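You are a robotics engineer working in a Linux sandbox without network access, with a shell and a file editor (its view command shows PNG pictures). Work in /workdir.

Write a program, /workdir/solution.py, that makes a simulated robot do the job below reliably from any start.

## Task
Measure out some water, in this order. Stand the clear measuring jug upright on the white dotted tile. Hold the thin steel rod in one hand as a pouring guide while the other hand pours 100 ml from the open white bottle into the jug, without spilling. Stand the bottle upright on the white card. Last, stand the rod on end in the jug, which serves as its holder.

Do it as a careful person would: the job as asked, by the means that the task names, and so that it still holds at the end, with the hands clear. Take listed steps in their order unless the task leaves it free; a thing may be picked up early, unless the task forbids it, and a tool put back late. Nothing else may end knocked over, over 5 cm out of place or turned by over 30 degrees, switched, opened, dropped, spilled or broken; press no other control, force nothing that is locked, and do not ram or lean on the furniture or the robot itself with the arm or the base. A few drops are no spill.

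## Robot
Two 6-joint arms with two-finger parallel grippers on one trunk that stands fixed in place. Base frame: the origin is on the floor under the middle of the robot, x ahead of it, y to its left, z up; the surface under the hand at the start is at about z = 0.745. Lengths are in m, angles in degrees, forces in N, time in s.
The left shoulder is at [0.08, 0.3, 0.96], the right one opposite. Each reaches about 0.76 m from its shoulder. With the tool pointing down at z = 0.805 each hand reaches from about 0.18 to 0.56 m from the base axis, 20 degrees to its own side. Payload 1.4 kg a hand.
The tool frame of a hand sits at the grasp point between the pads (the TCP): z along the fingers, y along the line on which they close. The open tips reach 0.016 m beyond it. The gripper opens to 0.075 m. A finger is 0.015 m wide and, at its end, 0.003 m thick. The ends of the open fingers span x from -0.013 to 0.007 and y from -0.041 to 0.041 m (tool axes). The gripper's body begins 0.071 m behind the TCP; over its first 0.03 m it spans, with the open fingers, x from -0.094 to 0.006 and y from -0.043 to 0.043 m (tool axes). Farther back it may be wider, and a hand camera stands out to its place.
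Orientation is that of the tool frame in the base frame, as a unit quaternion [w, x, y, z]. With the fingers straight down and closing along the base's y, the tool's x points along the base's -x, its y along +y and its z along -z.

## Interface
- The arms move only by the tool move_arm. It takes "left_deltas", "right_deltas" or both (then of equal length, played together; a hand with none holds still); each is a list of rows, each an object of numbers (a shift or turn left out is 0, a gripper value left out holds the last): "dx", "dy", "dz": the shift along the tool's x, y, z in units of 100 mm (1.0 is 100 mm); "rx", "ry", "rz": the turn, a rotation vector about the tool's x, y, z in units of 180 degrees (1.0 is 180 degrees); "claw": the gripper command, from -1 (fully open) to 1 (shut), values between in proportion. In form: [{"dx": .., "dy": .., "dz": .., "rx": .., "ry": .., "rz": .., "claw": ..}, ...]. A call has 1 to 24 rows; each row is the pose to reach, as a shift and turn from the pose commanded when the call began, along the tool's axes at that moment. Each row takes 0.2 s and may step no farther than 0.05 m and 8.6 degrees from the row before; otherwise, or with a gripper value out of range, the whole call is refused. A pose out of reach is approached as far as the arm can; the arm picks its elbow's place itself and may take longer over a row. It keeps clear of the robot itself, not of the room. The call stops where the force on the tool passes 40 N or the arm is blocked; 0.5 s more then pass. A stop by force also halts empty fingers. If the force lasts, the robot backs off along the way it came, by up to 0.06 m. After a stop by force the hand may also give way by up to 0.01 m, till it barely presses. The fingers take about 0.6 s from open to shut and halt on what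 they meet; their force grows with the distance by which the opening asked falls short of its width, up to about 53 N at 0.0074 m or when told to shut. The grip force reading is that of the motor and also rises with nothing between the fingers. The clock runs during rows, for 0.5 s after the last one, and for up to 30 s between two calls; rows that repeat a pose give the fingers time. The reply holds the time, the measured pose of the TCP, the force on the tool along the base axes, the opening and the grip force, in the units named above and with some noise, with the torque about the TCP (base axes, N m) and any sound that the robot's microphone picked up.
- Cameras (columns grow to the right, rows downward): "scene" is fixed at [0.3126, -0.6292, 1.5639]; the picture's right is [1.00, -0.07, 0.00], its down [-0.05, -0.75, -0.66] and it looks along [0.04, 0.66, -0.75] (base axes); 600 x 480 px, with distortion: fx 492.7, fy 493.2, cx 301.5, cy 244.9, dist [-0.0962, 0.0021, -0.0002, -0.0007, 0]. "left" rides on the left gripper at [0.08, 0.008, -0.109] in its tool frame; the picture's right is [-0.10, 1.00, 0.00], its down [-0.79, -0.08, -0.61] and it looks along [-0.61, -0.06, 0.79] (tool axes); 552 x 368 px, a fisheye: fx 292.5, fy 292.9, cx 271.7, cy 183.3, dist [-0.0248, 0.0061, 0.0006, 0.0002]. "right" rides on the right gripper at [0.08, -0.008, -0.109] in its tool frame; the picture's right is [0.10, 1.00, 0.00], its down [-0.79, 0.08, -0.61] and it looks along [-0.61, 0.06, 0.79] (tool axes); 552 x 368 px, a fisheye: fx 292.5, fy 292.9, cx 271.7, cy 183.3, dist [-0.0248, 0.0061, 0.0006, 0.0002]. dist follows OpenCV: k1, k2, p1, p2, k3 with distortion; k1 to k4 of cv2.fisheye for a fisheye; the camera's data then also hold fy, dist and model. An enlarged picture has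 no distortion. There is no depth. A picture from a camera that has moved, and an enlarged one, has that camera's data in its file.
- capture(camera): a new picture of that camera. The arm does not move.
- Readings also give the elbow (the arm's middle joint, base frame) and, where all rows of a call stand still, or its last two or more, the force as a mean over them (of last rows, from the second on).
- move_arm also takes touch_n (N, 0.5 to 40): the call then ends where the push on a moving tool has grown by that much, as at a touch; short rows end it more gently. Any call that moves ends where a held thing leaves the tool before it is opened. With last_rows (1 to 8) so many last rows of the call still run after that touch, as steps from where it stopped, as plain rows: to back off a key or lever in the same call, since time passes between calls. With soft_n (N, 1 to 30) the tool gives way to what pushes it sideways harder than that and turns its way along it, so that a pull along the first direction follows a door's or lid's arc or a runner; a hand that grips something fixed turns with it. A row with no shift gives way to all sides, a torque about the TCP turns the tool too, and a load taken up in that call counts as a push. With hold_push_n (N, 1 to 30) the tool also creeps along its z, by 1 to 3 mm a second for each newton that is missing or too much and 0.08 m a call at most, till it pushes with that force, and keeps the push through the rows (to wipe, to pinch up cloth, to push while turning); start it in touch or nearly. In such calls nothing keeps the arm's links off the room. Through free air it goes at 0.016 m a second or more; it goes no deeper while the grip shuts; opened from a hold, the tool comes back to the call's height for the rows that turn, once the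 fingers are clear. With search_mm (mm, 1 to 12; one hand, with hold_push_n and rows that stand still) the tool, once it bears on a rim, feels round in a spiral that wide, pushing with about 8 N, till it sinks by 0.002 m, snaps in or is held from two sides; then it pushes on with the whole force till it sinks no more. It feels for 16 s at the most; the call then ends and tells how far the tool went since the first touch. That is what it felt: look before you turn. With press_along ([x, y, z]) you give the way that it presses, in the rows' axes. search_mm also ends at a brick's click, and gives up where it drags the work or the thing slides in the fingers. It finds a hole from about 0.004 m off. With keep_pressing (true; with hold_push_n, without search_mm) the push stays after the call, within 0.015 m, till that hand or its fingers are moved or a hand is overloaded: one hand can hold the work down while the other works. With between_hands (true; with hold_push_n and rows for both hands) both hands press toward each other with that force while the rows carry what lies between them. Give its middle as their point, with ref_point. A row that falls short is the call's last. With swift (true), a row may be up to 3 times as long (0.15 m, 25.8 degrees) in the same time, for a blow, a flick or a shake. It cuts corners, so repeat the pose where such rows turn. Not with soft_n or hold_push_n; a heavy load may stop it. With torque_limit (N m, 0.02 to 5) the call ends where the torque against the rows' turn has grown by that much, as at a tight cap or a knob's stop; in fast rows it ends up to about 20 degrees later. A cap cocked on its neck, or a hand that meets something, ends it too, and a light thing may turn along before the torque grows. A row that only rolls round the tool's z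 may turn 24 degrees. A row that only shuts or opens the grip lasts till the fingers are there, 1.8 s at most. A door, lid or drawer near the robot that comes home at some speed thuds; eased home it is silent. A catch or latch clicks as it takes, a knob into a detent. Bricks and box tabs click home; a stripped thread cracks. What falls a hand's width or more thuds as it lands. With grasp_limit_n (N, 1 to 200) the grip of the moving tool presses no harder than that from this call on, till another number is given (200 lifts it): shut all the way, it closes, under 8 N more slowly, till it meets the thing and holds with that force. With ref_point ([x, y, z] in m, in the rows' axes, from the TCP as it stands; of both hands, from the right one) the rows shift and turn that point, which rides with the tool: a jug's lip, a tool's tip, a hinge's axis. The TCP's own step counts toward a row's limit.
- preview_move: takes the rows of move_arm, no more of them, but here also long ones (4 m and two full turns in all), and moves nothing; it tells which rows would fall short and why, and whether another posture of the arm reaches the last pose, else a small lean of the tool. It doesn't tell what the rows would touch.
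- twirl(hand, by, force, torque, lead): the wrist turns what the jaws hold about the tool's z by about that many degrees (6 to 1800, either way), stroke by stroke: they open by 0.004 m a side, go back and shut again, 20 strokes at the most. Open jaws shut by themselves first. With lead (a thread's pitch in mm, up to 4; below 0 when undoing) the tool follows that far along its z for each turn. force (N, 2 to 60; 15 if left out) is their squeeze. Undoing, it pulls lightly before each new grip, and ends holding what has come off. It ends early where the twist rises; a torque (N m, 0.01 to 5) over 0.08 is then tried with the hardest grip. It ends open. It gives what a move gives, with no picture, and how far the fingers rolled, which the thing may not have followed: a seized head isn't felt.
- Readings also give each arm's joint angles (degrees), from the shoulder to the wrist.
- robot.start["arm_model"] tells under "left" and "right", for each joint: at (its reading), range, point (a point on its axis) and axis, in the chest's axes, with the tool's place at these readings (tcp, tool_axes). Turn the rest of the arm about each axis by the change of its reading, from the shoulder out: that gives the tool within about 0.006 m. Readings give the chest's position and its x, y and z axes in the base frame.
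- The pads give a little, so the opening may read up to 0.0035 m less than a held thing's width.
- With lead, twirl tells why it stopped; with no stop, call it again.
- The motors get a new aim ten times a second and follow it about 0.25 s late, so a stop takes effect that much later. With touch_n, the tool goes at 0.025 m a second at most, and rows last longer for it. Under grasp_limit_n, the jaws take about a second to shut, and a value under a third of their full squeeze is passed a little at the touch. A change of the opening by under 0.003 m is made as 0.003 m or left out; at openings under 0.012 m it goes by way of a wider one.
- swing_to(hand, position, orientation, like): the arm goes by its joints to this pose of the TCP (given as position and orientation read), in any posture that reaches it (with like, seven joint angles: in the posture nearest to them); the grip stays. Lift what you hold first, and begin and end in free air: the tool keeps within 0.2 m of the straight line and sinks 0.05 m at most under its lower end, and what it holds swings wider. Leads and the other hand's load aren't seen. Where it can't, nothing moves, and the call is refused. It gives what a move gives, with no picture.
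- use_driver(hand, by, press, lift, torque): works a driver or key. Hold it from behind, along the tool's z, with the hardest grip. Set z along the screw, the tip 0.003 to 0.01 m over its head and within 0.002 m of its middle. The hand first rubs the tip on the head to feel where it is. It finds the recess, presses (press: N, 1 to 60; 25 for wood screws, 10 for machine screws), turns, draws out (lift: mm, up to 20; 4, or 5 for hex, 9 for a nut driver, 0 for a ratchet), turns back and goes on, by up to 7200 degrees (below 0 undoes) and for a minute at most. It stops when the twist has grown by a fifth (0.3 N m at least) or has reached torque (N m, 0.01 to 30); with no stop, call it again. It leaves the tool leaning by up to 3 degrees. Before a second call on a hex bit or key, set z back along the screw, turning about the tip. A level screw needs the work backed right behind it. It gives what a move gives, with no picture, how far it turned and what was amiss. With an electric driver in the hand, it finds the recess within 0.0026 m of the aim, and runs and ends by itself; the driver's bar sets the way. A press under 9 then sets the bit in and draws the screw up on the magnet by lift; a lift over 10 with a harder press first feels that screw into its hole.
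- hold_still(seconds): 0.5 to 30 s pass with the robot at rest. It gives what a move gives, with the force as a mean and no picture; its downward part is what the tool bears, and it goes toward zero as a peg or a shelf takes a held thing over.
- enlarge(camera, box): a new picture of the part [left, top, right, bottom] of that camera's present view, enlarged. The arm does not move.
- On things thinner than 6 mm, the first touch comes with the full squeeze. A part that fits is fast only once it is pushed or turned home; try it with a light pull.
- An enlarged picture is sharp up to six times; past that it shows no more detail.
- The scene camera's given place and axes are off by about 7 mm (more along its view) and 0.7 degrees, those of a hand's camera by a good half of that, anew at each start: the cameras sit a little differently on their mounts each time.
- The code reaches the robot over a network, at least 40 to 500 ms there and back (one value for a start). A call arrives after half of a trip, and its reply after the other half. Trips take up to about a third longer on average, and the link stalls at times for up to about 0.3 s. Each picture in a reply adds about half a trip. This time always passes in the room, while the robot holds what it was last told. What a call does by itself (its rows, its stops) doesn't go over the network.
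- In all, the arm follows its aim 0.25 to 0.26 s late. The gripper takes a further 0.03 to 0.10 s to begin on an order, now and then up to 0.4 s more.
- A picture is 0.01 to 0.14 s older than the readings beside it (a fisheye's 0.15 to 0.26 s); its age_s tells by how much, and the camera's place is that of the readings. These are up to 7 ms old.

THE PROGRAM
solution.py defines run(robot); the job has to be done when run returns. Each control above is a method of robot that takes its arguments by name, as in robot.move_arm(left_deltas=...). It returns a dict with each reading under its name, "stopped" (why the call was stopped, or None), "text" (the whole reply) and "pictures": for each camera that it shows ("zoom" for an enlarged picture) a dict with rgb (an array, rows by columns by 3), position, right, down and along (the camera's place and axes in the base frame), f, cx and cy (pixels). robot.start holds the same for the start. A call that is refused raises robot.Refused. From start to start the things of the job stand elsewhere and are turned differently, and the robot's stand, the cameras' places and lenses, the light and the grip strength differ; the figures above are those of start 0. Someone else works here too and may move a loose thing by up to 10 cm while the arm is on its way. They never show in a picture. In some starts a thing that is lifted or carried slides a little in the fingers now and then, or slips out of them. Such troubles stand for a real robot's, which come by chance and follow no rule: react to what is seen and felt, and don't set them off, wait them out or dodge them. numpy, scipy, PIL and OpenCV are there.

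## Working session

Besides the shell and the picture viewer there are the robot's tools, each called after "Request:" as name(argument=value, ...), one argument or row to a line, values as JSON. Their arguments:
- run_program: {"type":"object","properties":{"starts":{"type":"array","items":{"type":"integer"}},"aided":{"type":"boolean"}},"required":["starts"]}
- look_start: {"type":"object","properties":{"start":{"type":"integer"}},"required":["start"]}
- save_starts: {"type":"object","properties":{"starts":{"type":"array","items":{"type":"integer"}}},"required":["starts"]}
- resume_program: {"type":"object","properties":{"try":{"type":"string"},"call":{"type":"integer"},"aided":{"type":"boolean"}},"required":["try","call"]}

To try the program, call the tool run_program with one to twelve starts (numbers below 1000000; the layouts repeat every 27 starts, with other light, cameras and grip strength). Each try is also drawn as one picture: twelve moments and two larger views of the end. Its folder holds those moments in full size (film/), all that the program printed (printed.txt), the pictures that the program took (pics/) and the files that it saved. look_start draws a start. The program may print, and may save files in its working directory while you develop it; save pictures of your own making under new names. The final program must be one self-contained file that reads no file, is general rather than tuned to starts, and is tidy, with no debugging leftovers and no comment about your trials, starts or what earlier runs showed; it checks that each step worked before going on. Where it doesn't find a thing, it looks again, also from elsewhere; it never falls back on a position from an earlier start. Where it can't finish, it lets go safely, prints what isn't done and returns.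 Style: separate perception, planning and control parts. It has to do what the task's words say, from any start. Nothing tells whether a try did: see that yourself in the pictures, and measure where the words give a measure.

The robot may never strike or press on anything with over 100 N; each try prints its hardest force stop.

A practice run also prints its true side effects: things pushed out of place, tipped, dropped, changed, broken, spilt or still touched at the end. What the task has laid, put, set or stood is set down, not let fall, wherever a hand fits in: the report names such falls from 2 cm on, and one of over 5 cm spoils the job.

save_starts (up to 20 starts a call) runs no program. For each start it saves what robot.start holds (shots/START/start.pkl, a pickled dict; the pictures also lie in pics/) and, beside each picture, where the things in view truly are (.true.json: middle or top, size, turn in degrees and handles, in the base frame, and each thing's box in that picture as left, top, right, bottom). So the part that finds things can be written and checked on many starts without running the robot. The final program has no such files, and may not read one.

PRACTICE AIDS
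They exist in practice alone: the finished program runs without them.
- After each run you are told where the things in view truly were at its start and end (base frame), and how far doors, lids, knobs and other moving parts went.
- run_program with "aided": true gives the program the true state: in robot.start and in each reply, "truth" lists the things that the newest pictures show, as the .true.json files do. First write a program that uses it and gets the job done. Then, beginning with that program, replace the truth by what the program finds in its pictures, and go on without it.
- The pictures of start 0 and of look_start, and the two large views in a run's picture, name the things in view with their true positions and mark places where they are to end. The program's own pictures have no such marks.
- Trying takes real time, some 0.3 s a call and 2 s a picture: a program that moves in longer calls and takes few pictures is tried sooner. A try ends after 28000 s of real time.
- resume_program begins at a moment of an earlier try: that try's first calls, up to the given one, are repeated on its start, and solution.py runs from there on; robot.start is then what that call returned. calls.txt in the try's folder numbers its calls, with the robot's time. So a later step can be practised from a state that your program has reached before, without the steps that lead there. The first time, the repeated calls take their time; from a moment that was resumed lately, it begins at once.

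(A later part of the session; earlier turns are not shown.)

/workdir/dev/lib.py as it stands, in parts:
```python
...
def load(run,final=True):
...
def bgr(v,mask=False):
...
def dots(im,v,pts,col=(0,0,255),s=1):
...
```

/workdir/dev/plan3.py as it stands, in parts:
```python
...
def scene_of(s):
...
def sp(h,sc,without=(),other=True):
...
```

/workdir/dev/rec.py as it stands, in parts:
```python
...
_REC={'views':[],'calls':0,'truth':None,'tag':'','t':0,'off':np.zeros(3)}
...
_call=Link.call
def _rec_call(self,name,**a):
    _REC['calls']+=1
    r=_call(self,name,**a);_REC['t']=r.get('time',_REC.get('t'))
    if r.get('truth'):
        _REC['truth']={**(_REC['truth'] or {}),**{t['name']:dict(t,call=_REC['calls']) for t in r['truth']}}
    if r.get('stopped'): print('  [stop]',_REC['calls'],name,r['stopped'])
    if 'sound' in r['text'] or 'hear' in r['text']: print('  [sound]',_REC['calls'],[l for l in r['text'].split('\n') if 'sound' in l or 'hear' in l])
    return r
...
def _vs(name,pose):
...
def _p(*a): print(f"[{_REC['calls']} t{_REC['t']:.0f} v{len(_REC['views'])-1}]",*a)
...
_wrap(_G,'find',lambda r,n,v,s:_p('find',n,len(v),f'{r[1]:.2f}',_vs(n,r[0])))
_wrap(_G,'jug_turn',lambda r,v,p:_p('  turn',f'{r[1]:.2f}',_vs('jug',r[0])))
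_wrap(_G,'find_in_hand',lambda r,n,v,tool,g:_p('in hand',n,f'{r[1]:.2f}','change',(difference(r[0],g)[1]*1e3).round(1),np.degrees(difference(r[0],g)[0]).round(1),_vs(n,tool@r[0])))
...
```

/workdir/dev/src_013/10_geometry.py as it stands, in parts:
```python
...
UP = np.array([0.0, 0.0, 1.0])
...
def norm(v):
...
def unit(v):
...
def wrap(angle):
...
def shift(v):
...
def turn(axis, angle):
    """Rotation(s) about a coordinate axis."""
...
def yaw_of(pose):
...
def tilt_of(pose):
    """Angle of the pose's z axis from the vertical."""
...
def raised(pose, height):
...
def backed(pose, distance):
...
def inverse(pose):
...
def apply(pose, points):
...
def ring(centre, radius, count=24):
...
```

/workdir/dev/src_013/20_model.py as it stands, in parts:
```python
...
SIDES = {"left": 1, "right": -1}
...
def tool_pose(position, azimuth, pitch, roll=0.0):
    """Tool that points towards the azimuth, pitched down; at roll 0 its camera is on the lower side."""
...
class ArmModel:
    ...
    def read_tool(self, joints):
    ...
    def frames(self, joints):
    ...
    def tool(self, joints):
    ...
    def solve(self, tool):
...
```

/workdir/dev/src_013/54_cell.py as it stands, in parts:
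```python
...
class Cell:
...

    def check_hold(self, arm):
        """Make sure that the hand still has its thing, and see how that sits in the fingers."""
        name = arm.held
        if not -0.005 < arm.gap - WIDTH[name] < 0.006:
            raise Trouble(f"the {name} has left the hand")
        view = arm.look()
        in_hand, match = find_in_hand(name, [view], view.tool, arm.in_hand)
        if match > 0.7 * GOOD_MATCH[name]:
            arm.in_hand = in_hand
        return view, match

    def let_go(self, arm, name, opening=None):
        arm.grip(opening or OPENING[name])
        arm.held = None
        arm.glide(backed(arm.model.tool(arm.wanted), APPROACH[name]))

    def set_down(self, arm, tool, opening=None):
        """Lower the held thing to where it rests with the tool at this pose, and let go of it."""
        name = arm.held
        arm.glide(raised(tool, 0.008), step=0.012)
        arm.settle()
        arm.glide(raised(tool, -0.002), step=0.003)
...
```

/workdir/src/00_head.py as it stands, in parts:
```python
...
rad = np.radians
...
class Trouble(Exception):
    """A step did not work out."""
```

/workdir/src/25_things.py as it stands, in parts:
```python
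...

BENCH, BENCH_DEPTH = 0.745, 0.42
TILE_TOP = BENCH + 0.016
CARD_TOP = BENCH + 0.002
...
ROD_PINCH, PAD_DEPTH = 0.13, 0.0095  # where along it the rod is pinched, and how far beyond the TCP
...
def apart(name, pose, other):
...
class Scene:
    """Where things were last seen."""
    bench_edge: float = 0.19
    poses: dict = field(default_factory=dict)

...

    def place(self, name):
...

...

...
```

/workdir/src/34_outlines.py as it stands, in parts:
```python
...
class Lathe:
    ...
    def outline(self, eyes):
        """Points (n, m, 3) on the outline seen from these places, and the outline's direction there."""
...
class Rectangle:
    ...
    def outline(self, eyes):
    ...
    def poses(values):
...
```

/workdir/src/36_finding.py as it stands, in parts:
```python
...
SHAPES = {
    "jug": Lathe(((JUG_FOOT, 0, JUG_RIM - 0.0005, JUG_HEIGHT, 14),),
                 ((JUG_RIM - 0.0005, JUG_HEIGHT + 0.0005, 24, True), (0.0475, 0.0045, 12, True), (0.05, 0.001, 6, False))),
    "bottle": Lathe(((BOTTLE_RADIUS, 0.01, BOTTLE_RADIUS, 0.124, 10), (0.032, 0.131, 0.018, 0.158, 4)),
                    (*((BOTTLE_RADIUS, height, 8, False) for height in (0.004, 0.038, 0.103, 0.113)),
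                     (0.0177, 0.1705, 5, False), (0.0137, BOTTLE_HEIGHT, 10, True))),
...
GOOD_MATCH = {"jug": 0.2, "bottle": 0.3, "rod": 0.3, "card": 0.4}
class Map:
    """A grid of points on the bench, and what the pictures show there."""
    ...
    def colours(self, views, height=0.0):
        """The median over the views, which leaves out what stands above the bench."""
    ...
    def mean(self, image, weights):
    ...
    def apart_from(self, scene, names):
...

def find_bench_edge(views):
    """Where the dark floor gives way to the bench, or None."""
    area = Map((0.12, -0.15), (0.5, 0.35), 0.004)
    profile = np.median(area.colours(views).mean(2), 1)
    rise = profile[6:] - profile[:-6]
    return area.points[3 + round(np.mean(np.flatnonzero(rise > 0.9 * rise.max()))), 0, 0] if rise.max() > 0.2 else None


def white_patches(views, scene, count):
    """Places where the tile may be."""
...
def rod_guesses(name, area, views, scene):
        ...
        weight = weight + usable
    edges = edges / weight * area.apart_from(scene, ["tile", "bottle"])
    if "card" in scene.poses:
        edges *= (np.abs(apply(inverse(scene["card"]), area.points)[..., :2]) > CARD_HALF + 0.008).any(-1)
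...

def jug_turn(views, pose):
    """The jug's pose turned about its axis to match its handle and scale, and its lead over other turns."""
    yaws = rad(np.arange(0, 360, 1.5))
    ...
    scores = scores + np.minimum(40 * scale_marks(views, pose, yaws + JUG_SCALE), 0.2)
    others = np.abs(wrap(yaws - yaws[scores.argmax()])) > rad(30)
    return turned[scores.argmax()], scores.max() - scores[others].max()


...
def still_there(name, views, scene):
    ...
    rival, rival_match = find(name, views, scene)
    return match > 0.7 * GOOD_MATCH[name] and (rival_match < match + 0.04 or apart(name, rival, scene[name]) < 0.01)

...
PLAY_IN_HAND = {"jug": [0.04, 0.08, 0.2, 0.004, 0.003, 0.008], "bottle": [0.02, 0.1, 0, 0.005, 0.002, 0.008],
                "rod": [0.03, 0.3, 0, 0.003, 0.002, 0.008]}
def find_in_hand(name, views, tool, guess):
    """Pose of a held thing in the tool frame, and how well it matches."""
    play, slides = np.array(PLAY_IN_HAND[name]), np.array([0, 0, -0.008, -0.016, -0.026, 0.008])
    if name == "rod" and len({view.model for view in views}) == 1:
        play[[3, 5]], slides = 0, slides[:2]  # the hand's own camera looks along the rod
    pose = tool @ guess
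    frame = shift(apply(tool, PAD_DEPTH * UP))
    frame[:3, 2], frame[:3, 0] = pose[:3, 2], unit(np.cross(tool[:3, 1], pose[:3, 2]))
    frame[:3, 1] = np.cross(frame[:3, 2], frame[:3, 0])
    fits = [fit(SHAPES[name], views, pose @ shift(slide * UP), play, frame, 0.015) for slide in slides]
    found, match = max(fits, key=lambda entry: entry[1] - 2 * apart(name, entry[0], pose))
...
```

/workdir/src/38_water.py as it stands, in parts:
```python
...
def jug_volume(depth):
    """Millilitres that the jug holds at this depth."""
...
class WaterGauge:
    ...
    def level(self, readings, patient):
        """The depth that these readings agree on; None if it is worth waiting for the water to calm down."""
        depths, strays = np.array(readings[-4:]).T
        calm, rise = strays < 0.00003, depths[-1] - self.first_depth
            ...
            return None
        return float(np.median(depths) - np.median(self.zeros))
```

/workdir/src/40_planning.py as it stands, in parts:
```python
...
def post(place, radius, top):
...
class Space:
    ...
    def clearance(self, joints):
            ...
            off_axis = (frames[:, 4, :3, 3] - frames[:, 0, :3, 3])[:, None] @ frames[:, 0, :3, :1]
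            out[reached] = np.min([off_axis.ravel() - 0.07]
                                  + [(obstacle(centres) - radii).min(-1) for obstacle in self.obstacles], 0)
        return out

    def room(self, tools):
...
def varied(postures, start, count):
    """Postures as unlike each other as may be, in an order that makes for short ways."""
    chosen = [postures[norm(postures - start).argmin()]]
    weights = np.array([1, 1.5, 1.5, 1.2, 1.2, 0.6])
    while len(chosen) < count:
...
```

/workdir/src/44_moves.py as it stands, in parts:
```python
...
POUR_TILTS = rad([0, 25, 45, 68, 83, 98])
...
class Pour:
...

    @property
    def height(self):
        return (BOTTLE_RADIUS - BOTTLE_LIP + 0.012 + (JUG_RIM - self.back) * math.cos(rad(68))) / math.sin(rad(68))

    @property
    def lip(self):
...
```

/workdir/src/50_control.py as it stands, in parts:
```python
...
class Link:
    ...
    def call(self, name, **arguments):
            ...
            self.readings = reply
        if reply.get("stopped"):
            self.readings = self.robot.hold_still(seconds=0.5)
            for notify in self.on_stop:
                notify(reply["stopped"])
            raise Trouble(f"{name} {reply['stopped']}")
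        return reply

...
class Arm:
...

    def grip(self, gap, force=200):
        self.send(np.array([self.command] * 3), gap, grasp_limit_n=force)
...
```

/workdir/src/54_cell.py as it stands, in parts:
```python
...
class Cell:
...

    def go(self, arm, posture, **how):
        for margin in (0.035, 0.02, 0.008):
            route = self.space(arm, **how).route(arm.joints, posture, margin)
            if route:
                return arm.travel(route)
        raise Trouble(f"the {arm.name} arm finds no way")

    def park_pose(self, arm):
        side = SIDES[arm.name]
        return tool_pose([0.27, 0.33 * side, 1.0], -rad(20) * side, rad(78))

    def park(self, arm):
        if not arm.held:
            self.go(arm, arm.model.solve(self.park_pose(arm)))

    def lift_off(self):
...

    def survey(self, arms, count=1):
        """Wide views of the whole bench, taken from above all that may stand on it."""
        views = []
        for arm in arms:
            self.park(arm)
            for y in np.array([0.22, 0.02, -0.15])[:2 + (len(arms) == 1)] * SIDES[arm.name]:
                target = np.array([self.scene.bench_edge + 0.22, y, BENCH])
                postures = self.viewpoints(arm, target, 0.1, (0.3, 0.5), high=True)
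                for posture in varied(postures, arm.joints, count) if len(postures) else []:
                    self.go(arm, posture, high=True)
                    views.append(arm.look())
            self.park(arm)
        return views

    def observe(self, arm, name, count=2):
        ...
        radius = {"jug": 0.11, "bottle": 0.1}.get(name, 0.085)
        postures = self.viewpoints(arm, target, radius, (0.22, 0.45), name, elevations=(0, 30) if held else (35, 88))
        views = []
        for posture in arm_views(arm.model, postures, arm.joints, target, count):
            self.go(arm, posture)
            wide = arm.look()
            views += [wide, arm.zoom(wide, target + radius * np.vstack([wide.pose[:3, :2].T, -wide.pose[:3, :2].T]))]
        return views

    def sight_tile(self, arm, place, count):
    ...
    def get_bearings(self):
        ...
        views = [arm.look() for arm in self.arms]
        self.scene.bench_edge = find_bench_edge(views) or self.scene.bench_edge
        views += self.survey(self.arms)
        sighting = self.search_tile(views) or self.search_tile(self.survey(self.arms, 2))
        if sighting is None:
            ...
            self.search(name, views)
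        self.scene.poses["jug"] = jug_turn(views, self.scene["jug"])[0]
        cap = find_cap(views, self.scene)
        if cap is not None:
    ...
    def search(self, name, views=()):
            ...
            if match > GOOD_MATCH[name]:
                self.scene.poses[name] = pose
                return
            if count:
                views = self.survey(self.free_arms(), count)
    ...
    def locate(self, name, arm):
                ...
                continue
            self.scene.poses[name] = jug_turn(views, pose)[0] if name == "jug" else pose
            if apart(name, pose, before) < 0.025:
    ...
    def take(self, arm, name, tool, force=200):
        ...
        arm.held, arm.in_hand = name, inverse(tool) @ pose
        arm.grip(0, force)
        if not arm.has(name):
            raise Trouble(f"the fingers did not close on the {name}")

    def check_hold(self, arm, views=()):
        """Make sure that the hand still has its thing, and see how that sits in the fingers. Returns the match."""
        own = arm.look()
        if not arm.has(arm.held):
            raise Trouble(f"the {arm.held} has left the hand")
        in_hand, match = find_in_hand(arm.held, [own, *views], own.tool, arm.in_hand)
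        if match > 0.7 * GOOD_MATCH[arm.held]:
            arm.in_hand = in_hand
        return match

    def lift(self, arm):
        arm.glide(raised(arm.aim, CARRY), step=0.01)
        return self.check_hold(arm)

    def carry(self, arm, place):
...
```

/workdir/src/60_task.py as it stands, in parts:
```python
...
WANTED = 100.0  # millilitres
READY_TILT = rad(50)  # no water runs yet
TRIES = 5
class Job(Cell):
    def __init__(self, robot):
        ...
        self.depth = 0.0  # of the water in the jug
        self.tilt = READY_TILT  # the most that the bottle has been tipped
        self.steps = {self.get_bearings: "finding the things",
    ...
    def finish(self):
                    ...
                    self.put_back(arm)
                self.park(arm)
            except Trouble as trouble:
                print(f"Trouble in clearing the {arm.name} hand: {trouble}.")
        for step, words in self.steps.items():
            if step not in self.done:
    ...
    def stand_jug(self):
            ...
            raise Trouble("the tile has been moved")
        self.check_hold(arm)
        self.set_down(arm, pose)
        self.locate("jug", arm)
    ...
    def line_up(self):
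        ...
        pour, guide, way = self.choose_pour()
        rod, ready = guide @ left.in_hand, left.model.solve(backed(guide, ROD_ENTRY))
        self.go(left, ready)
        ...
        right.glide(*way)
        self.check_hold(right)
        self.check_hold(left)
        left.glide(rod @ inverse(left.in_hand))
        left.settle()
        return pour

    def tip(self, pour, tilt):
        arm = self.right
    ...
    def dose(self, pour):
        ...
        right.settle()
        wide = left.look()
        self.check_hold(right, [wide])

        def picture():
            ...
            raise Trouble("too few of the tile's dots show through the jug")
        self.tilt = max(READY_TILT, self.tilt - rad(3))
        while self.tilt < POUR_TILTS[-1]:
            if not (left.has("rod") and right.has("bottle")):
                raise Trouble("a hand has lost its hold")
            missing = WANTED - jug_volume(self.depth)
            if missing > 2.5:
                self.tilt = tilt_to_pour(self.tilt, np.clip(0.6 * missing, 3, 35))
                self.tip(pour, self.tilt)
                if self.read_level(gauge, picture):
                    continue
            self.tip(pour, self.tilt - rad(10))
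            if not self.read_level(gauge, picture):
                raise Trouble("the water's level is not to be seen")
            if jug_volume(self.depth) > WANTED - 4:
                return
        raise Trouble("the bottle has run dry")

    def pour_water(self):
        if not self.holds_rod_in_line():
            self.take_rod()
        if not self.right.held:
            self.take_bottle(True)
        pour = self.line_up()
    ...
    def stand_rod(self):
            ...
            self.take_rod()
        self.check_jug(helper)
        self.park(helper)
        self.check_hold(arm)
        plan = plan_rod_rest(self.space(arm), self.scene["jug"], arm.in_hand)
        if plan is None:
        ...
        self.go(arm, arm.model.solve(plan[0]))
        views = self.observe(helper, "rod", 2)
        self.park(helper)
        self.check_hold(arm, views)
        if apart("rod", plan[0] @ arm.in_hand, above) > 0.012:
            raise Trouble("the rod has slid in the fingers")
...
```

View /tmp/m.png

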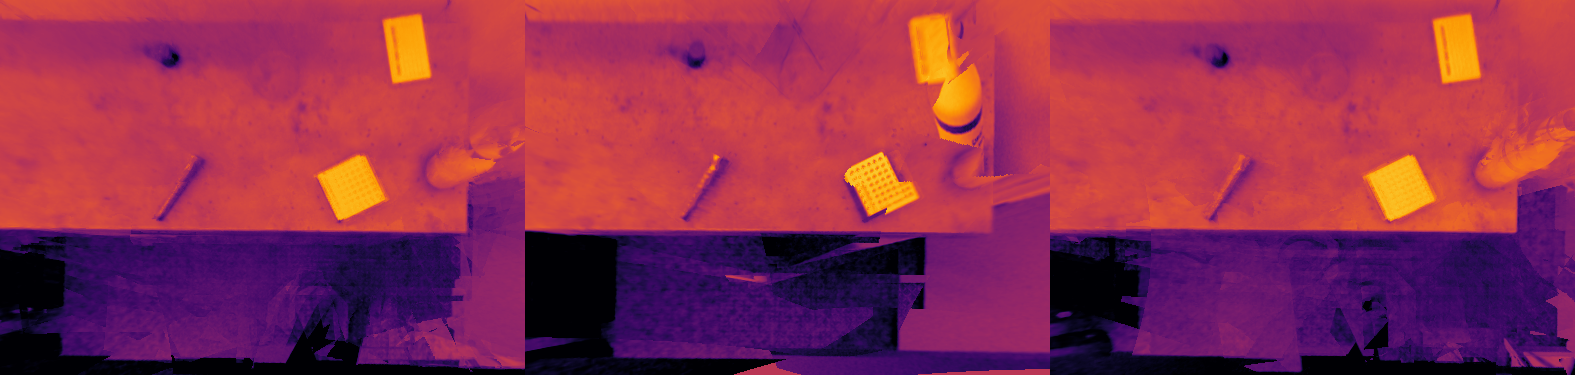

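```bash
cd /workdir/dev && python3 - <<'E'
import re
p='/workdir/src/36_finding.py';s=open(p).read()
a=s.index('def find_bench_edge');b=s.index('def white_patches')
s=s[:a]+'''def find_bench_edge(views):
    """Where the dark floor gives way to the bench, or None."""
    area = Map((0.12, -0.15), (0.5, 0.35), 0.004)
    profile = np.median(np.exp(area.colours(views).mean(2)), 1)
    rise = ndimage.gaussian_filter1d(profile, 2, order=1) / profile[-15:].mean()
    return area.points[rise.argmax(), 0, 0] if rise.max() > 0.03 else None


'''+s[b:]
open(p,'w').write(s)
E
cat > q6.py <<'E'
from lib import *
for d in sorted(glob.glob('/workdir/runs/01[2-4]*')):
    L=pickle.load(open(d+'/views.pkl','rb'))[:60];pickle.dump(L,open('/tmp/views.pkl','wb'))
    V0=load('/tmp',False);V=load('/tmp');T={}
    for v in V[::-1]: T.update(v.truth or {})
    W=[v for v in V[:52] if v.fisheye is not None];f=lambda x:x and round(float(x),3)
    print(d[-12:],f(T['bottle cap']['centre'][0]-.34) if T else None,'first',f(find_bench_edge(V0[:2])),'survey',f(find_bench_edge(V0[:6])),'cal',f(find_bench_edge(W)))
E
python3 q6.py
```

```text
012_start100 0.24 first 0.248 survey 0.244 cal 0.232
012_start101 0.19 first 0.188 survey 0.192 cal 0.188
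012_start102 0.29 first 0.296 survey 0.276 cal 0.288
012_start103 0.24 first 0.224 survey 0.224 cal 0.252
012_start104 0.24 first 0.216 survey 0.22 cal 0.252
012_start105 0.29 first 0.28 survey 0.284 cal 0.284
s/013_start2 0.34 first 0.316 survey 0.316 cal 0.34
s/013_start3 0.19 first 0.16 survey 0.172 cal 0.196
s/013_start6 0.29 first 0.292 survey 0.28 cal 0.284
s/014_start0 0.24 first 0.272 survey 0.24 cal 0.216
s/014_start1 0.29 first 0.292 survey 0.272 cal 0.288
/014_start15 0.19 first 0.184 survey 0.168 cal 0.188
/014_start21 0.29 first 0.28 survey 0.272 cal 0.288
s/014_start4 0.24 first 0.24 survey 0.24 cal 0.24
s/014_start8 0.39 first 0.4 survey 0.392 cal 0.392
```

```bash
cd /workdir && grep -h "find rod" runs/01[2-4]*/printed.txt | awk '{n=$6; m=$7; e=$0; sub(/.*err \[/,"",e); sub(/\].*/,"",e); split(e,a," "); d=sqrt(a[1]^2+a[2]^2); printf "n%s:%s%s ", n,m,(d>12?"(X" int(d) ")":"")}'; echo; grep "find rod" runs/014_start21/printed.txt | cut -c1-120;  grep -h "find jug" runs/01[2-4]*/printed.txt | awk '{printf "n%s:%s ", $6,$7}'
```

```text
n26:0.43 n4:0.52 n1:0.50 n26:0.51 n26:0.53 n4:0.52 n4:0.52 n1:0.51 n26:0.51 n4:0.43 n1:0.44(X17) n4:0.52 n4:0.57 n1:0.38 n26:0.48 n4:0.53 n1:0.50 n4:0.52 n1:0.46 n26:0.44 n4:0.19(X93) n4:0.40(X487) n4:0.32(X395) n4:0.25(X291) n4:0.35(X268) n4:0.33(X469) n4:0.23(X538) n4:0.31(X507) n4:0.21(X368) n4:0.34 n4:0.49 n1:0.45 n4:0.43 n4:0.48 n1:0.50(X202) n4:0.47 n4:0.50 n1:0.51(X257) n4:0.50 n4:0.44 n1:0.42 n26:0.37(X265) n4:0.46(X21) n4:0.48 n1:0.46 n26:0.45 n4:0.49 n1:0.57 n4:0.55 n1:0.47 n26:0.39 n4:0.47 n1:0.54(X87) n4:0.52 
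[85 t149 v47] find rod 26 0.37 err [-168.  205.   -2.] yaw -89/80 tilt 91.6/0
[149 t308 v71] find rod 4 0.46 err [-20.   9.  -2.] yaw 80/80 tilt 91.6/0
[155 t320 v75] find rod 4 0.48 err [-5.  0. -2.] yaw 83/80 tilt 91.6/0
[158 t329 v76] find rod 1 0.46 err [ 2.  0. -2.] yaw 82/80 tilt 91.6/0
n26:0.29 n6:0.35 n1:0.47 n6:0.41 n26:0.41 n6:0.45 n1:0.39 n26:0.40 n6:0.41 n1:0.31 n6:0.45 n26:0.34 n6:0.39 n1:0.45 n6:0.33 n1:0.42 n6:0.44 n6:0.00 n2:0.00 n26:0.35 n6:0.45 n1:0.51 n6:0.29 n1:0.41 n6:0.38 n26:0.27 n6:0.31 n6:0.43 n1:0.35 n6:0.38 n1:0.41 n6:0.34 n6:0.38 n26:0.33 n6:0.38 n1:0.22 n6:0.41 n1:0.40 n6:0.28 n6:0.29 n26:0.45 n6:0.47 n1:0.38 n6:0.47 n1:0.43 n6:0.40 n6:0.42 n6:0.45 n6:0.44 n6:0.41 n26:0.34 n6:0.44 n1:0.45 n6:0.40 n1:0.37 n6:0.34 
```

```bash
cd /workdir/dev && cat > q7.py <<'E'
from lib import *
import re
ims=[]
for s in (15,8,4,21):
    d=f'/workdir/runs/014_start{s}';L=pickle.load(open(d+'/views.pkl','rb'));V=load(d)
    txt=open(d+'/printed.txt').read()
    a=int(re.search(r'v(\d+)\] gauge usable',txt)[1]);col=[]
    for i in (a-2,a-1):
        v=V[i];im=cv2.resize(bgr(v),None,fx=2,fy=2,interpolation=cv2.INTER_CUBIC)
        for k,c in ((a-1,(0,0,255)),(a,(0,255,0))):
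            h,ih,p=L[k]['held']['right'];P=V[a-1].tool@ih
            dots(im,v,apply(P,SHAPES['bottle'].outline(apply(inverse(P),v.eye)[None])[0][0]),c,s=2)
        col.append(cv2.resize(im,(480,320),interpolation=cv2.INTER_AREA) if i==a-1 else im[0:640,200:1000][::1,::1])
    col[0]=cv2.resize(col[0],(480,384),interpolation=cv2.INTER_AREA)
    ims.append(np.vstack(col))
cv2.imwrite('/tmp/m.png',np.hstack(ims))
E
python3 q7.py; grep -h "in hand bottle" ../runs/014*/printed.txt | cut -c1-140 | awk '{$1=$2=$3="";print}'
```

```text
   in hand bottle 0.28 change [-2.7 -0.9 0.8] [ 0.3 -2.7 -0.5] err [-1. -2. 4.] yaw -1/163 tilt 3.1/4
   in hand bottle 0.32 change [ 0.3 -0.2 -0.3] [ 0. 0.3 -0. ] err [-2. 0. 3.] yaw 126/-155 tilt 2.8/2
   in hand bottle 0.23 change [-4.4 2.1 5. ] [-0.4 -5.3 0.6] err [-3. -1. 4.] yaw 130/-149 tilt 44.9/51
   in hand bottle 0.32 change [ 5.8 -1.2 -2.5] [ 0.5 3. -0.7] err [ 0. -0. 4.] yaw 126/-146 tilt 4.2/7
   in hand bottle 0.33 change [ 0.7 0.9 -1.1] [-0. -1.3 0.1] err [-1. -1. 2.] yaw -1/104 tilt 3.3/5
   in hand bottle 0.35 change [-0.4 0.4 0.5] [-0.1 -0.5 0.3] err [-1. -2. 2.] yaw 108/131 tilt 3.0/5
   in hand bottle 0.29 change [ 1.8 -1.3 -2.3] [ 0.4 1.7 -0.8] err [-0. -1. 2.] yaw 110/143 tilt 51.9/52
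   in hand bottle 0.31 change [-0.5 0.8 -0.2] [-0.2 -1.9 0.4] err [-1. -2. 1.] yaw 111/129 tilt 2.6/2
   in hand bottle 0.31 change [-1. 1.6 1.9] [-0.2 -2. 0.5] err [ 2. -0. 1.] yaw -1/163 tilt 2.5/3
   in hand bottle 0.33 change [ 0.4 -0.1 -0.5] [ 0. 0.3 -0. ] err [0. 1. 1.] yaw 119/174 tilt 3.3/5
   in hand bottle 0.25 change [-14.4 0.3 13.2] [ 0.1 -9.4 -0. ] err [-1. 5. 3.] yaw 120/-174 tilt 43.7/51
   in hand bottle 0.28 change [12.8 -0.4 -9.9] [ 0.1 5.5 -0.2] err [ 2. -1. 2.] yaw 120/179 tilt 6.6/9
   in hand bottle 0.30 change [1.4 1.3 1.1] [-0.3 -1.5 0.6] err [-2. -1. -0.] yaw -0/-161 tilt 2.7/4
   in hand bottle 0.24 change [-0.7 0.2 0.8] [-0. -0.6 0. ] err [-0. -0. 1.] yaw 119/-101 tilt 1.6/4
   in hand bottle 0.25 change [-0.1 -0.7 0.4] [ 0.2 -0.7 -0.4] err [-2. -2. 3.] yaw 120/-115 tilt 49.8/52
   in hand bottle 0.27 change [ 1.6 -0.1 -2.5] [ 0. 2.4 -0.1] err [-2. -1. 1.] yaw 97/-123 tilt 3.3/4
   in hand bottle 0.40 change [1.3 0.6 0.9] [-0.2 0.2 -0.5] err [-2. 1. 1.] yaw 0/-139 tilt 1.9/2
   in hand bottle 0.38 change [ 0. -0.5 0.1] [0.1 0. 0.2] err [-2. -0. 2.] yaw 171/-127 tilt 2.4/3
   in hand bottle 0.47 change [-0.6 0.2 -0.1] [-0. -0.3 -0.1] err [-1. -1. 1.] yaw 170/-119 tilt 50.0/50
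   in hand bottle 0.40 change [1.4 0.3 1.2] [-0. 0.9 -0.1] err [-1. -1. 1.] yaw 128/-170 tilt 2.6/2
   in hand bottle 0.39 change [ 1. -0. 2.1] [-0.1 -0.9 0.3] err [-2. 0. 1.] yaw -0/-1 tilt 3.3/5
   in hand bottle 0.34 change [-0.3 0.1 0.3] [ 0. -0.2 0. ] err [-1. 1. 2.] yaw 130/79 tilt 2.6/4
   in hand bottle 0.25 change [-0.1 2.6 13.1] [ 0.1 -2.6 -0.2] err [ 1. 2. -7.] yaw 130/67 tilt 48.1/51
   in hand bottle 0.23 change [ 0.9 -1.1 -0.2] [-0. -2.5 0. ] err [ 3. 2. -4.] yaw 83/31 tilt 3.9/3
```

View /tmp/m.png

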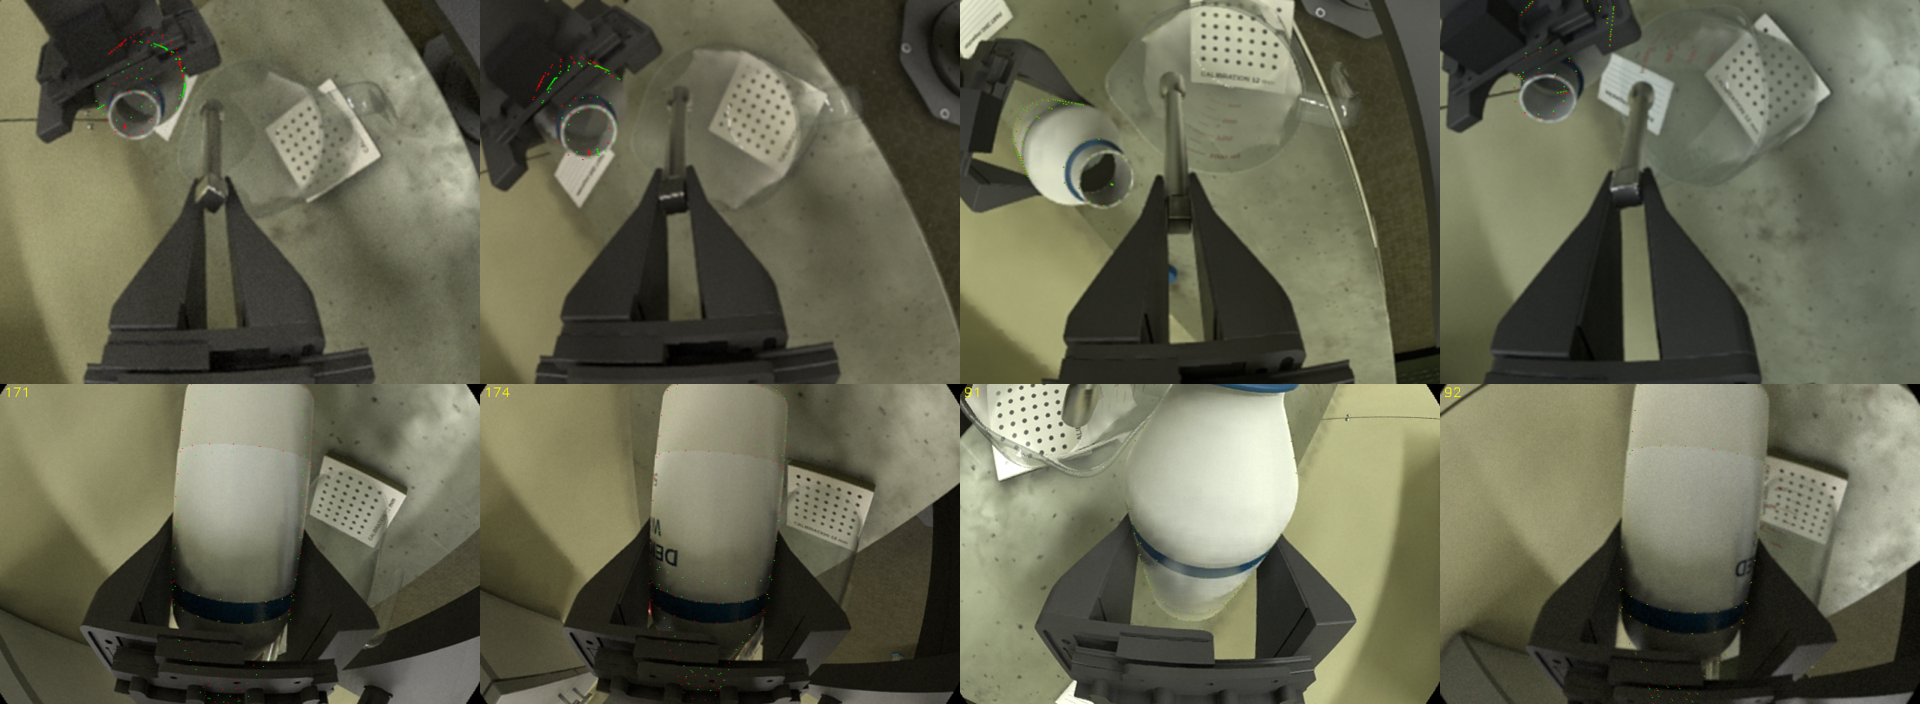

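```bash
cd /workdir && cp -r src dev/src_014 && python3 - <<'E'
def sub(f,a,b,n=1):
    p='/workdir/src/'+f;s=open(p).read();assert s.count(a)>=1,(f,a);assert n!=1 or s.count(a)==1,(f,a,s.count(a));open(p,'w').write(s.replace(a,b))
# self clearance
sub('40_planning.py','''            out[reached] = np.min([off_axis.ravel() - 0.07]
                                  + [(obstacle(centres) - radii).min(-1) for obstacle in self.obstacles], 0)
        return out
''','''            out[reached] = np.min([off_axis.ravel() - 0.07, self.from_own_arm(frames, centres[:, -len(self.hand):])]
                                  + [(obstacle(centres) - radii).min(-1) for obstacle in self.obstacles], 0)
        return out

    def from_own_arm(self, frames, centres):
        """Room between the hand's balls and the arm's foot and upper link."""
        upper = (centres - frames[:, 1, None, :3, 3]) @ frames[:, 1, :3, :3]
        upper[..., 2] -= np.clip(upper[..., 2], 0, 0.22)
        return (np.minimum(norm(upper) - 0.052, post(self.model.base[:3, 3], 0.06, 1.0)(centres)) - self.hand[:, 3]).min(-1)
''')
# falling short
sub('50_control.py','''        if reply.get("stopped"):
            self.readings = self.robot.hold_still(seconds=0.5)
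            for notify in self.on_stop:
                notify(reply["stopped"])
            raise Trouble(f"{name} {reply['stopped']}")
''','''        reason = reply.get("stopped") or next((line for line in reply["text"].splitlines() if "out of reach" in line), None)
        if reason:
            self.readings = self.robot.hold_still(seconds=0.5)
            for notify in self.on_stop:
                notify(reason)
            raise Trouble(f"{name}: {reason}")
''')
sub('50_control.py','''    def grip(self, gap, force=200):''','''    def relax(self):
        """Stop pushing against the joints' friction, which would make them creep."""
        self.send(self.model.read_tool(self.wanted + self.trim)[None])
        self.drift = np.zeros(6)

    def grip(self, gap, force=200):''')
# routes
sub('54_cell.py','''    def go(self, arm, posture, **how):
        for margin in (0.035, 0.02, 0.008):
            route = self.space(arm, **how).route(arm.joints, posture, margin)
            if route:
                return arm.travel(route)
        raise Trouble(f"the {arm.name} arm finds no way")

    def park_pose(self, arm):
        side = SIDES[arm.name]
        return tool_pose([0.27, 0.33 * side, 1.0], -rad(20) * side, rad(78))

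    def park(self, arm):
        if not arm.held:
            self.go(arm, arm.model.solve(self.park_pose(arm)))
''','''    def route(self, arm, posture, **how):
        space = self.space(arm, **how)
        return next(filter(None, (space.route(arm.joints, posture, margin) for margin in (0.035, 0.02, 0.008))), None)

    def go(self, arm, posture):
        route = self.route(arm, posture)
        if not route:
            raise Trouble(f"the {arm.name} arm finds no way")
        arm.travel(route)

    def park_pose(self, arm):
        side = SIDES[arm.name]
        if arm.held:
            return tool_pose([0.27, 0.27 * side, 1.08], -rad(35) * side, rad(50))
        return tool_pose([0.27, 0.33 * side, 1.0], -rad(20) * side, rad(78))

    def park(self, arm):
        """Take an empty hand, or the one with the rod, out of the way."""
        if arm.held in (None, "rod"):
            self.go(arm, arm.model.solve(self.park_pose(arm)))
''')
sub('54_cell.py','''    def survey(self, arms, count=1):''','''    def tour(self, arm, postures, **how):
        """Yields a wide view from each of the postures to which there is a way."""
        for posture in postures:
            route = self.route(arm, posture, **how)
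            if route:
                arm.travel(route)
                yield arm.look()

    def survey(self, arms, count=1):''')
sub('54_cell.py','''                for posture in varied(postures, arm.joints, count) if len(postures) else []:
                    self.go(arm, posture, high=True)
                    views.append(arm.look())
''','''                views += self.tour(arm, varied(postures, arm.joints, count), high=True)
''')
sub('54_cell.py','''        postures = self.viewpoints(arm, target, radius, (0.22, 0.45), name, elevations=(0, 30) if held else (35, 88))
        views = []
        for posture in arm_views(arm.model, postures, arm.joints, target, count):
            self.go(arm, posture)
            wide = arm.look()
            views += [wide, arm.zoom(wide, target + radius * np.vstack([wide.pose[:3, :2].T, -wide.pose[:3, :2].T]))]
        return views
''','''        views = []
        for _ in range(3):
            postures = self.viewpoints(arm, target, radius, (0.22, 0.45), name, elevations=(0, 30) if held else (35, 88))
            for wide in self.tour(arm, arm_views(arm.model, postures, arm.joints, target, count - len(views) // 2)):
                views += [wide, arm.zoom(wide, target + radius * np.vstack([wide.pose[:3, :2].T, -wide.pose[:3, :2].T]))]
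            if len(views) == 2 * count:
                break
        return views
''')
sub('54_cell.py','''        for posture in varied(postures, arm.joints, count) if len(postures) else []:
            self.go(arm, posture, high=True)
            views.append(arm.look())
            close = arm.zoom(views[-1], ring(place, 0.09))
''','''        for wide in self.tour(arm, varied(postures, arm.joints, count), high=True):
            views.append(wide)
            close = arm.zoom(wide, ring(place, 0.09))
''')
sub('40_planning.py','''    chosen = [postures[norm(postures - start).argmin()]]
    weights''','''    if not len(postures):
        return []
    chosen = [postures[norm(postures - start).argmin()]]
    weights''')
sub('54_cell.py','''        self.scene.bench_edge = find_bench_edge(views) or self.scene.bench_edge
        views += self.survey(self.arms)
''','''        # Till the arms are calibrated, the furniture is taken to be nearer than it seems.
        self.scene.bench_edge = max(NEAREST_BENCH, (find_bench_edge(views) or 0) - 0.05)
        views += self.survey(self.arms)
''')
sub('25_things.py','BENCH, BENCH_DEPTH = 0.745, 0.42\n','BENCH, BENCH_DEPTH, NEAREST_BENCH = 0.745, 0.42, 0.18\n')
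sub('25_things.py','bench_edge: float = 0.19','bench_edge: float = NEAREST_BENCH')
sub('54_cell.py','jug_turn(views, self.scene["jug"])[0]','jug_turn(views, self.scene["jug"])')
sub('54_cell.py','''jug_turn(views, pose)[0] if name == "jug" else pose''','''jug_turn(views, pose, before) if name == "jug" else pose''')
sub('36_finding.py','''def jug_turn(views, pose):
    """The jug's pose turned about its axis to match its handle and scale, and its lead over other turns."""''','''def jug_turn(views, pose, before=None):
    """The jug's pose turned about its axis to match its handle and scale; in doubt, as it was before."""''')
sub('36_finding.py','''    others = np.abs(wrap(yaws - yaws[scores.argmax()])) > rad(30)
    return turned[scores.argmax()], scores.max() - scores[others].max()
''','''    if before is not None:
        scores += 0.1 * np.exp(-(wrap(yaws + yaw_of(pose) - yaw_of(before)) / rad(15)) ** 2)
    return turned[scores.argmax()]
''')
sub('54_cell.py','''                self.scene.poses[name] = pose
                return
            if count:''','''                self.scene.poses[name] = jug_turn(views, pose) if name == "jug" else pose
                return
            if count:''')
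sub('54_cell.py','''        self.scene.poses["jug"] = jug_turn(views, self.scene["jug"])
''','')
sub('36_finding.py','''    edges = edges / weight * area.apart_from(scene, ["tile", "bottle"])
''','''    on_bench = np.abs(area.points[..., 0] - scene.bench_edge - BENCH_DEPTH / 2) < BENCH_DEPTH / 2 - 0.012
    edges = edges / weight * on_bench * area.apart_from(scene, ["tile", "bottle"])
''')
sub('36_finding.py','''    return match > 0.7 * GOOD_MATCH[name] and (rival_match < match + 0.04 or apart(name, rival, scene[name]) < 0.01)''',
'''    return match > 0.7 * GOOD_MATCH[name] and not (rival_match > match + 0.04 and 0.01 < apart(name, rival, scene[name]) < 0.12)''')
sub('36_finding.py','''    play, slides = np.array(PLAY_IN_HAND[name]), np.array([0, 0, -0.008, -0.016, -0.026, 0.008])
    if name == "rod" and len({view.model for view in views}) == 1:
        play[[3, 5]], slides = 0, slides[:2]  # the hand's own camera looks along the rod
    pose = tool @ guess
''','''    pose = tool @ guess
''')
sub('36_finding.py','''pose @ shift(slide * UP), play, frame, 0.015) for slide in slides]''','''pose @ shift(slide * UP), PLAY_IN_HAND[name], frame, 0.015)
            for slide in (0, 0, -0.008, -0.016, -0.026, 0.008)]''')
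sub('54_cell.py','''    def check_hold(self, arm, views=()):
        """Make sure that the hand still has its thing, and see how that sits in the fingers. Returns the match."""
        own = arm.look()
        if not arm.has(arm.held):
            raise Trouble(f"the {arm.held} has left the hand")
        in_hand, match = find_in_hand(arm.held, [own, *views], own.tool, arm.in_hand)
        if match > 0.7 * GOOD_MATCH[arm.held]:
            arm.in_hand = in_hand
        return match

    def lift(self, arm):
        arm.glide(raised(arm.aim, CARRY), step=0.01)
        return self.check_hold(arm)
''','''    def check_hold(self, arm):
        """Make sure that the hand still has its thing, and see how that sits in the fingers. Returns the match."""
        views = []
        if arm.held == "rod":  # the hand's own camera looks along it, so the other one has to help
            views = self.observe(self.other(arm), "rod")
            self.park(self.other(arm))
        own = arm.look()
        if not arm.has(arm.held):
            raise Trouble(f"the {arm.held} has left the hand")
        if arm.held == "rod" and not views:
            raise Trouble("there is no view of the rod from the side")
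        in_hand, match = find_in_hand(arm.held, [own, *views], own.tool, arm.in_hand)
        if match > 0.7 * GOOD_MATCH[arm.held]:
            arm.in_hand = in_hand
        return match

    def lift(self, arm):
        arm.glide(raised(arm.aim, CARRY), step=0.01)
        self.park(arm)
        return self.check_hold(arm)
''')
sub('54_cell.py','''        arm.grip(0, force)
        if not arm.has(name):''','''        arm.grip(0, force)
        for _ in range(2):
            if arm.reading("grip_force") > force + 10:
                arm.grip(WIDTH[name] + 0.01)
                arm.grip(0, force)
        if not arm.has(name):''')
# task
sub('60_task.py','''        self.check_hold(right)
        self.check_hold(left)
        left.glide(rod @ inverse(left.in_hand))
        left.settle()
''','''        self.check_hold(right)
        left.glide(guide)
        left.settle()
        left.relax()
''')
sub('60_task.py','''        rod, ready = guide @ left.in_hand, left.model.solve(backed(guide, ROD_ENTRY))''','''        ready = left.model.solve(backed(guide, ROD_ENTRY))''')
sub('60_task.py','''        wide = left.look()
        self.check_hold(right, [wide])
''','''        self.check_hold(right)
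        wide = left.look()
''')
sub('60_task.py','''        self.check_jug(helper)
        self.park(helper)
        self.check_hold(arm)
        plan''','''        self.park(arm)
        self.check_jug(helper)
        self.park(helper)
        plan''')
sub('60_task.py','''        views = self.observe(helper, "rod", 2)
        self.park(helper)
        self.check_hold(arm, views)
''','''        self.check_hold(arm)
''')
E
grep -n "self.go(.*high" src/*.py
```

```text
(no output)
```

```bash
cd /workdir && cat > /tmp/ed.py <<'E'
def sub(f,a,b,n=1):
    p='/workdir/src/'+f if not f.startswith('/') else f;s=open(p).read();assert s.count(a)>=1,(f,a);assert n!=1 or s.count(a)==1,(f,a,s.count(a));open(p,'w').write(s.replace(a,b))
def between(f,a,b,new):
    p='/workdir/src/'+f if not f.startswith('/') else f;s=open(p).read();i=s.index(a);j=s.index(b,i);open(p,'w').write(s[:i]+new+s[j:])
E
cp /tmp/ed.py dev/ed.py; cd dev; python3 - <<'E'
from ed import *
between('60_task.py','        self.tilt = max(READY_TILT, self.tilt - rad(3))','    def pour_water','''        self.tilt = max(READY_TILT, self.tilt - rad(3))
        while self.tilt < POUR_TILTS[-1]:
            if not (left.has("rod") and right.has("bottle")):
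                raise Trouble("a hand has lost its hold")
            missing = self.missing
            if missing > LAST_SIPS:
                self.tilt = tilt_to_pour(self.tilt, min(0.6 * missing, 35))
                self.tip(pour, self.tilt)
            elif missing > 2.5:
                self.tip(pour, tilt_to_pour(self.tilt, missing))
                self.tip(pour, self.tilt - rad(3))
            if not self.read_level(gauge, picture):
                self.tip(pour, self.tilt - rad(10))
                if not self.read_level(gauge, picture):
                    raise Trouble("the water's level is not to be seen")
            if missing <= 2.5 and self.missing < 3.5:
                return
            if missing <= LAST_SIPS:
                self.tilt = tilt_to_pour(self.tilt, max(missing - self.missing, 3))
        raise Trouble("the bottle has run dry")

''')
sub('60_task.py','''    def tip(self, pour, tilt):''','''    @property
    def missing(self):
        return WANTED - jug_volume(self.depth)

    def tip(self, pour, tilt):''')
sub('60_task.py','''READY_TILT = rad(50)''','''LAST_SIPS = 25.0  # for the last millilitres the bottle is tipped only for a moment at a time
READY_TILT = rad(50)''')
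sub('60_task.py','# the most that the bottle has been tipped','# the bottle can be tipped this far before more water runs')
between('38_water.py','        depths, strays = np.array(readings[-4:]).T','\n\n\n' if False else '        return float(np.median(depths) - np.median(self.zeros))','''        depths, strays = np.array(readings[-4 if patient else -8:]).T
        calm, rise = strays < 0.00003, depths[-1] - self.first_depth
        if calm.all() and abs(rise) < 0.001:
            self.zeros.append(rise)
        elif patient and not (calm.sum() == 4 and np.ptp(depths) < 0.0008):
            return None
''')
sub('38_water.py','np.median(self.zeros))','np.median(self.zeros[-4:]))')
sub('/workdir/dev/rec.py',"lambda r,v,p:_p('  turn',f'{r[1]:.2f}',_vs('jug',r[0]))","lambda r,*a:_p('  turn',_vs('jug',r))")
sub('/workdir/dev/rec.py',"    r=_call(self,name,**a);_REC['t']","    try: r=_call(self,name,**a)\n    except Trouble as e: _p('  [stop]',e);raise\n    _REC['t']")
sub('/workdir/dev/rec.py',"    if r.get('stopped'): print('  [stop]',_REC['calls'],name,r['stopped'])\n","")
E
(python3 plan4.py $(seq 0 13) > /tmp/a.txt &  python3 plan4.py $(seq 14 26) > /tmp/b.txt; wait); cat /tmp/a.txt /tmp/b.txt
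```

```text
0 l grasp#0 25 dn n8 bearing 130 slant 34 entry 0.016 way 1 card 2.0 1 rest lean 11/21 gap 0.010 7.3s
1 l shift 0.16 grasp#0 25 dn n8 bearing 120 slant 34 entry 0.019 way 1 card 2.0 1 rest lean 11/31 gap 0.010 2.7s
2 l grasp#0 25 dn n8 bearing 130 slant 34 entry 0.020 way 2 card 2.0 1 rest lean 11/31 gap 0.010 1.6s
3 l shift 0.09 grasp#0 25 dn n8 bearing 150 slant 34 entry 0.017 way 1 card 1.9 1 rest lean 11/31 gap 0.010 3.1s
4 l shift 0.09 grasp#0 25 up n8 bearing 120 slant 26 entry 0.020 way 1 card 2.0 1 rest lean 11/21 gap 0.010 2.9s
5 l shift 0.01 grasp#0 25 dn n8 bearing 130 slant 34 entry 0.020 way 1 card 2.0 1 rest lean 11/21 gap 0.010 2.7s
6 l grasp#0 25 dn n8 bearing 130 slant 34 entry 0.014 way 1 card 2.0 1 rest lean 15/35 gap 0.015 1.6s
7 l shift 0.02 grasp#0 25 dn n8 bearing 130 slant 34 entry 0.016 way 1 card 2.0 1 rest lean 11/31 gap 0.010 3.0s
8 l grasp#0 25 dn n8 bearing 110 slant 34 entry 0.020 way 1 card 1.9 1 rest lean 23/33 gap 0.018 1.2s
9 l shift 0.01 grasp#0 25 dn n8 bearing 140 slant 34 entry 0.020 way 1 card 2.0 1 rest lean 11/21 gap 0.010 2.7s
10 l shift 0.01 grasp#0 25 dn n8 bearing 120 slant 34 entry 0.020 way 1 card 2.0 1 rest lean 11/21 gap 0.010 2.9s
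11 l shift 0.08 grasp#0 25 dn n8 bearing 130 slant 34 entry 0.020 way 2 card 2.0 1 rest lean 15/25 gap 0.011 2.5s
12 l shift 0.07 grasp#0 25 up n8 bearing 150 slant 26 entry 0.015 way 2 card 2.0 1 rest lean 11/31 gap 0.010 2.9s
13 l shift 0.06 grasp#0 25 dn n8 bearing 130 slant 34 entry 0.018 way 2 card 2.0 1 rest lean 11/31 gap 0.010 3.1s
14 l grasp#0 25 dn n8 bearing 130 slant 34 entry 0.020 way 1 card 2.0 1 rest lean 11/21 gap 0.010 2.8s
15 l shift 0.16 grasp#0 25 dn n8 bearing 130 slant 34 entry 0.020 way 1 card 2.0 1 rest lean 11/21 gap 0.010 4.7s
16 l shift 0.07 grasp#0 25 up n8 bearing 150 slant 18 entry 0.017 way 1 card 1.9 1 rest lean 11/21 gap 0.010 2.8s
17 l grasp#0 20 dn n8 bearing 130 slant 34 entry 0.016 way 1 card 2.0 2 rest lean 19/39 gap 0.012 1.3s
18 l shift 0.05 grasp#0 25 dn n8 bearing 130 slant 34 entry 0.015 way 1 card 2.0 1 rest lean 15/35 gap 0.015 3.5s
19 l grasp#0 25 dn n8 bearing 140 slant 34 entry 0.020 way 1 card 2.0 1 rest lean 11/21 gap 0.010 2.2s
20 l shift 0.08 grasp#0 25 dn n8 bearing 130 slant 34 entry 0.017 way 1 card 2.0 1 rest lean 11/31 gap 0.020 4.6s
21 l grasp#0 25 dn n8 bearing 130 slant 42 entry 0.013 way 1 card 2.0 1 rest lean 29/49 gap 0.018 1.5s
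22 l shift 0.02 grasp#0 25 dn n8 bearing 130 slant 34 entry 0.017 way 1 card 2.0 1 rest lean 15/25 gap 0.015 4.7s
23 l grasp#0 25 dn n8 bearing 130 slant 34 entry 0.020 way 1 card 1.9 1 rest lean 11/21 gap 0.010 1.9s
24 l shift 0.02 grasp#0 25 dn n8 bearing 120 slant 34 entry 0.020 way 1 card 2.0 1 rest lean 11/21 gap 0.010 3.4s
25 l shift 0.10 grasp#0 25 dn n8 bearing 130 slant 34 entry 0.016 way 1 card 2.0 1 rest lean 11/31 gap 0.010 5.0s
26 l grasp#0 25 dn n8 bearing 120 slant 34 entry 0.020 way 1 card 2.0 1 rest lean 15/25 gap 0.011 1.8s
```

```bash
cd /workdir/dev && cat > q8.py <<'E'
from plan3 import *
sh=np.array([.06,.3,0])
print([round(float(norm((scene_of(s).place('tile')-sh)[:2])),3) for s in range(27)])
sc=scene_of(21);t0=sc.place('tile').copy();u=unit((t0-sh)*[1,1,0]);sc.poses['bottle']=shift(sc.place('card'));del sc.poses['rod']
for off in (-20,-10,0,10,20,30):
    ih=shift([0,0,PAD_DEPTH])@turn(Y,rad(off))@shift([0,0,-PAD_DEPTH])@ROD_IN_LINE;out=[]
    for d in (-.02,-.01,0,.01,.02,.03,.04):
        sc.poses['jug']=shift(t0+d*u)@turn(Z,rad(27));sc.poses['tile']=shift(t0+d*u)
        Q=plan_rod_rest(sp('left',sc),sc['jug'],ih);out.append(Q and int(np.degrees(tilt_of(Q[1]@ih)).round()))
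    print(off,out)
E
python3 q8.py
```

```text
[0.448, 0.409, 0.506, 0.429, 0.392, 0.443, 0.532, 0.507, 0.57, 0.443, 0.439, 0.529, 0.438, 0.506, 0.329, 0.384, 0.463, 0.556, 0.478, 0.38, 0.379, 0.601, 0.381, 0.417, 0.44, 0.376, 0.531]
-20 [23, None, None, None, None, None, None]
-10 [None, None, None, None, None, None, None]
0 [26, 29, 29, None, None, None, None]
10 [15, 19, 23, 23, 26, 26, None]
20 [11, 11, 11, 15, 15, 19, 19]
30 [11, 11, 11, 11, 11, 11, 11]
```

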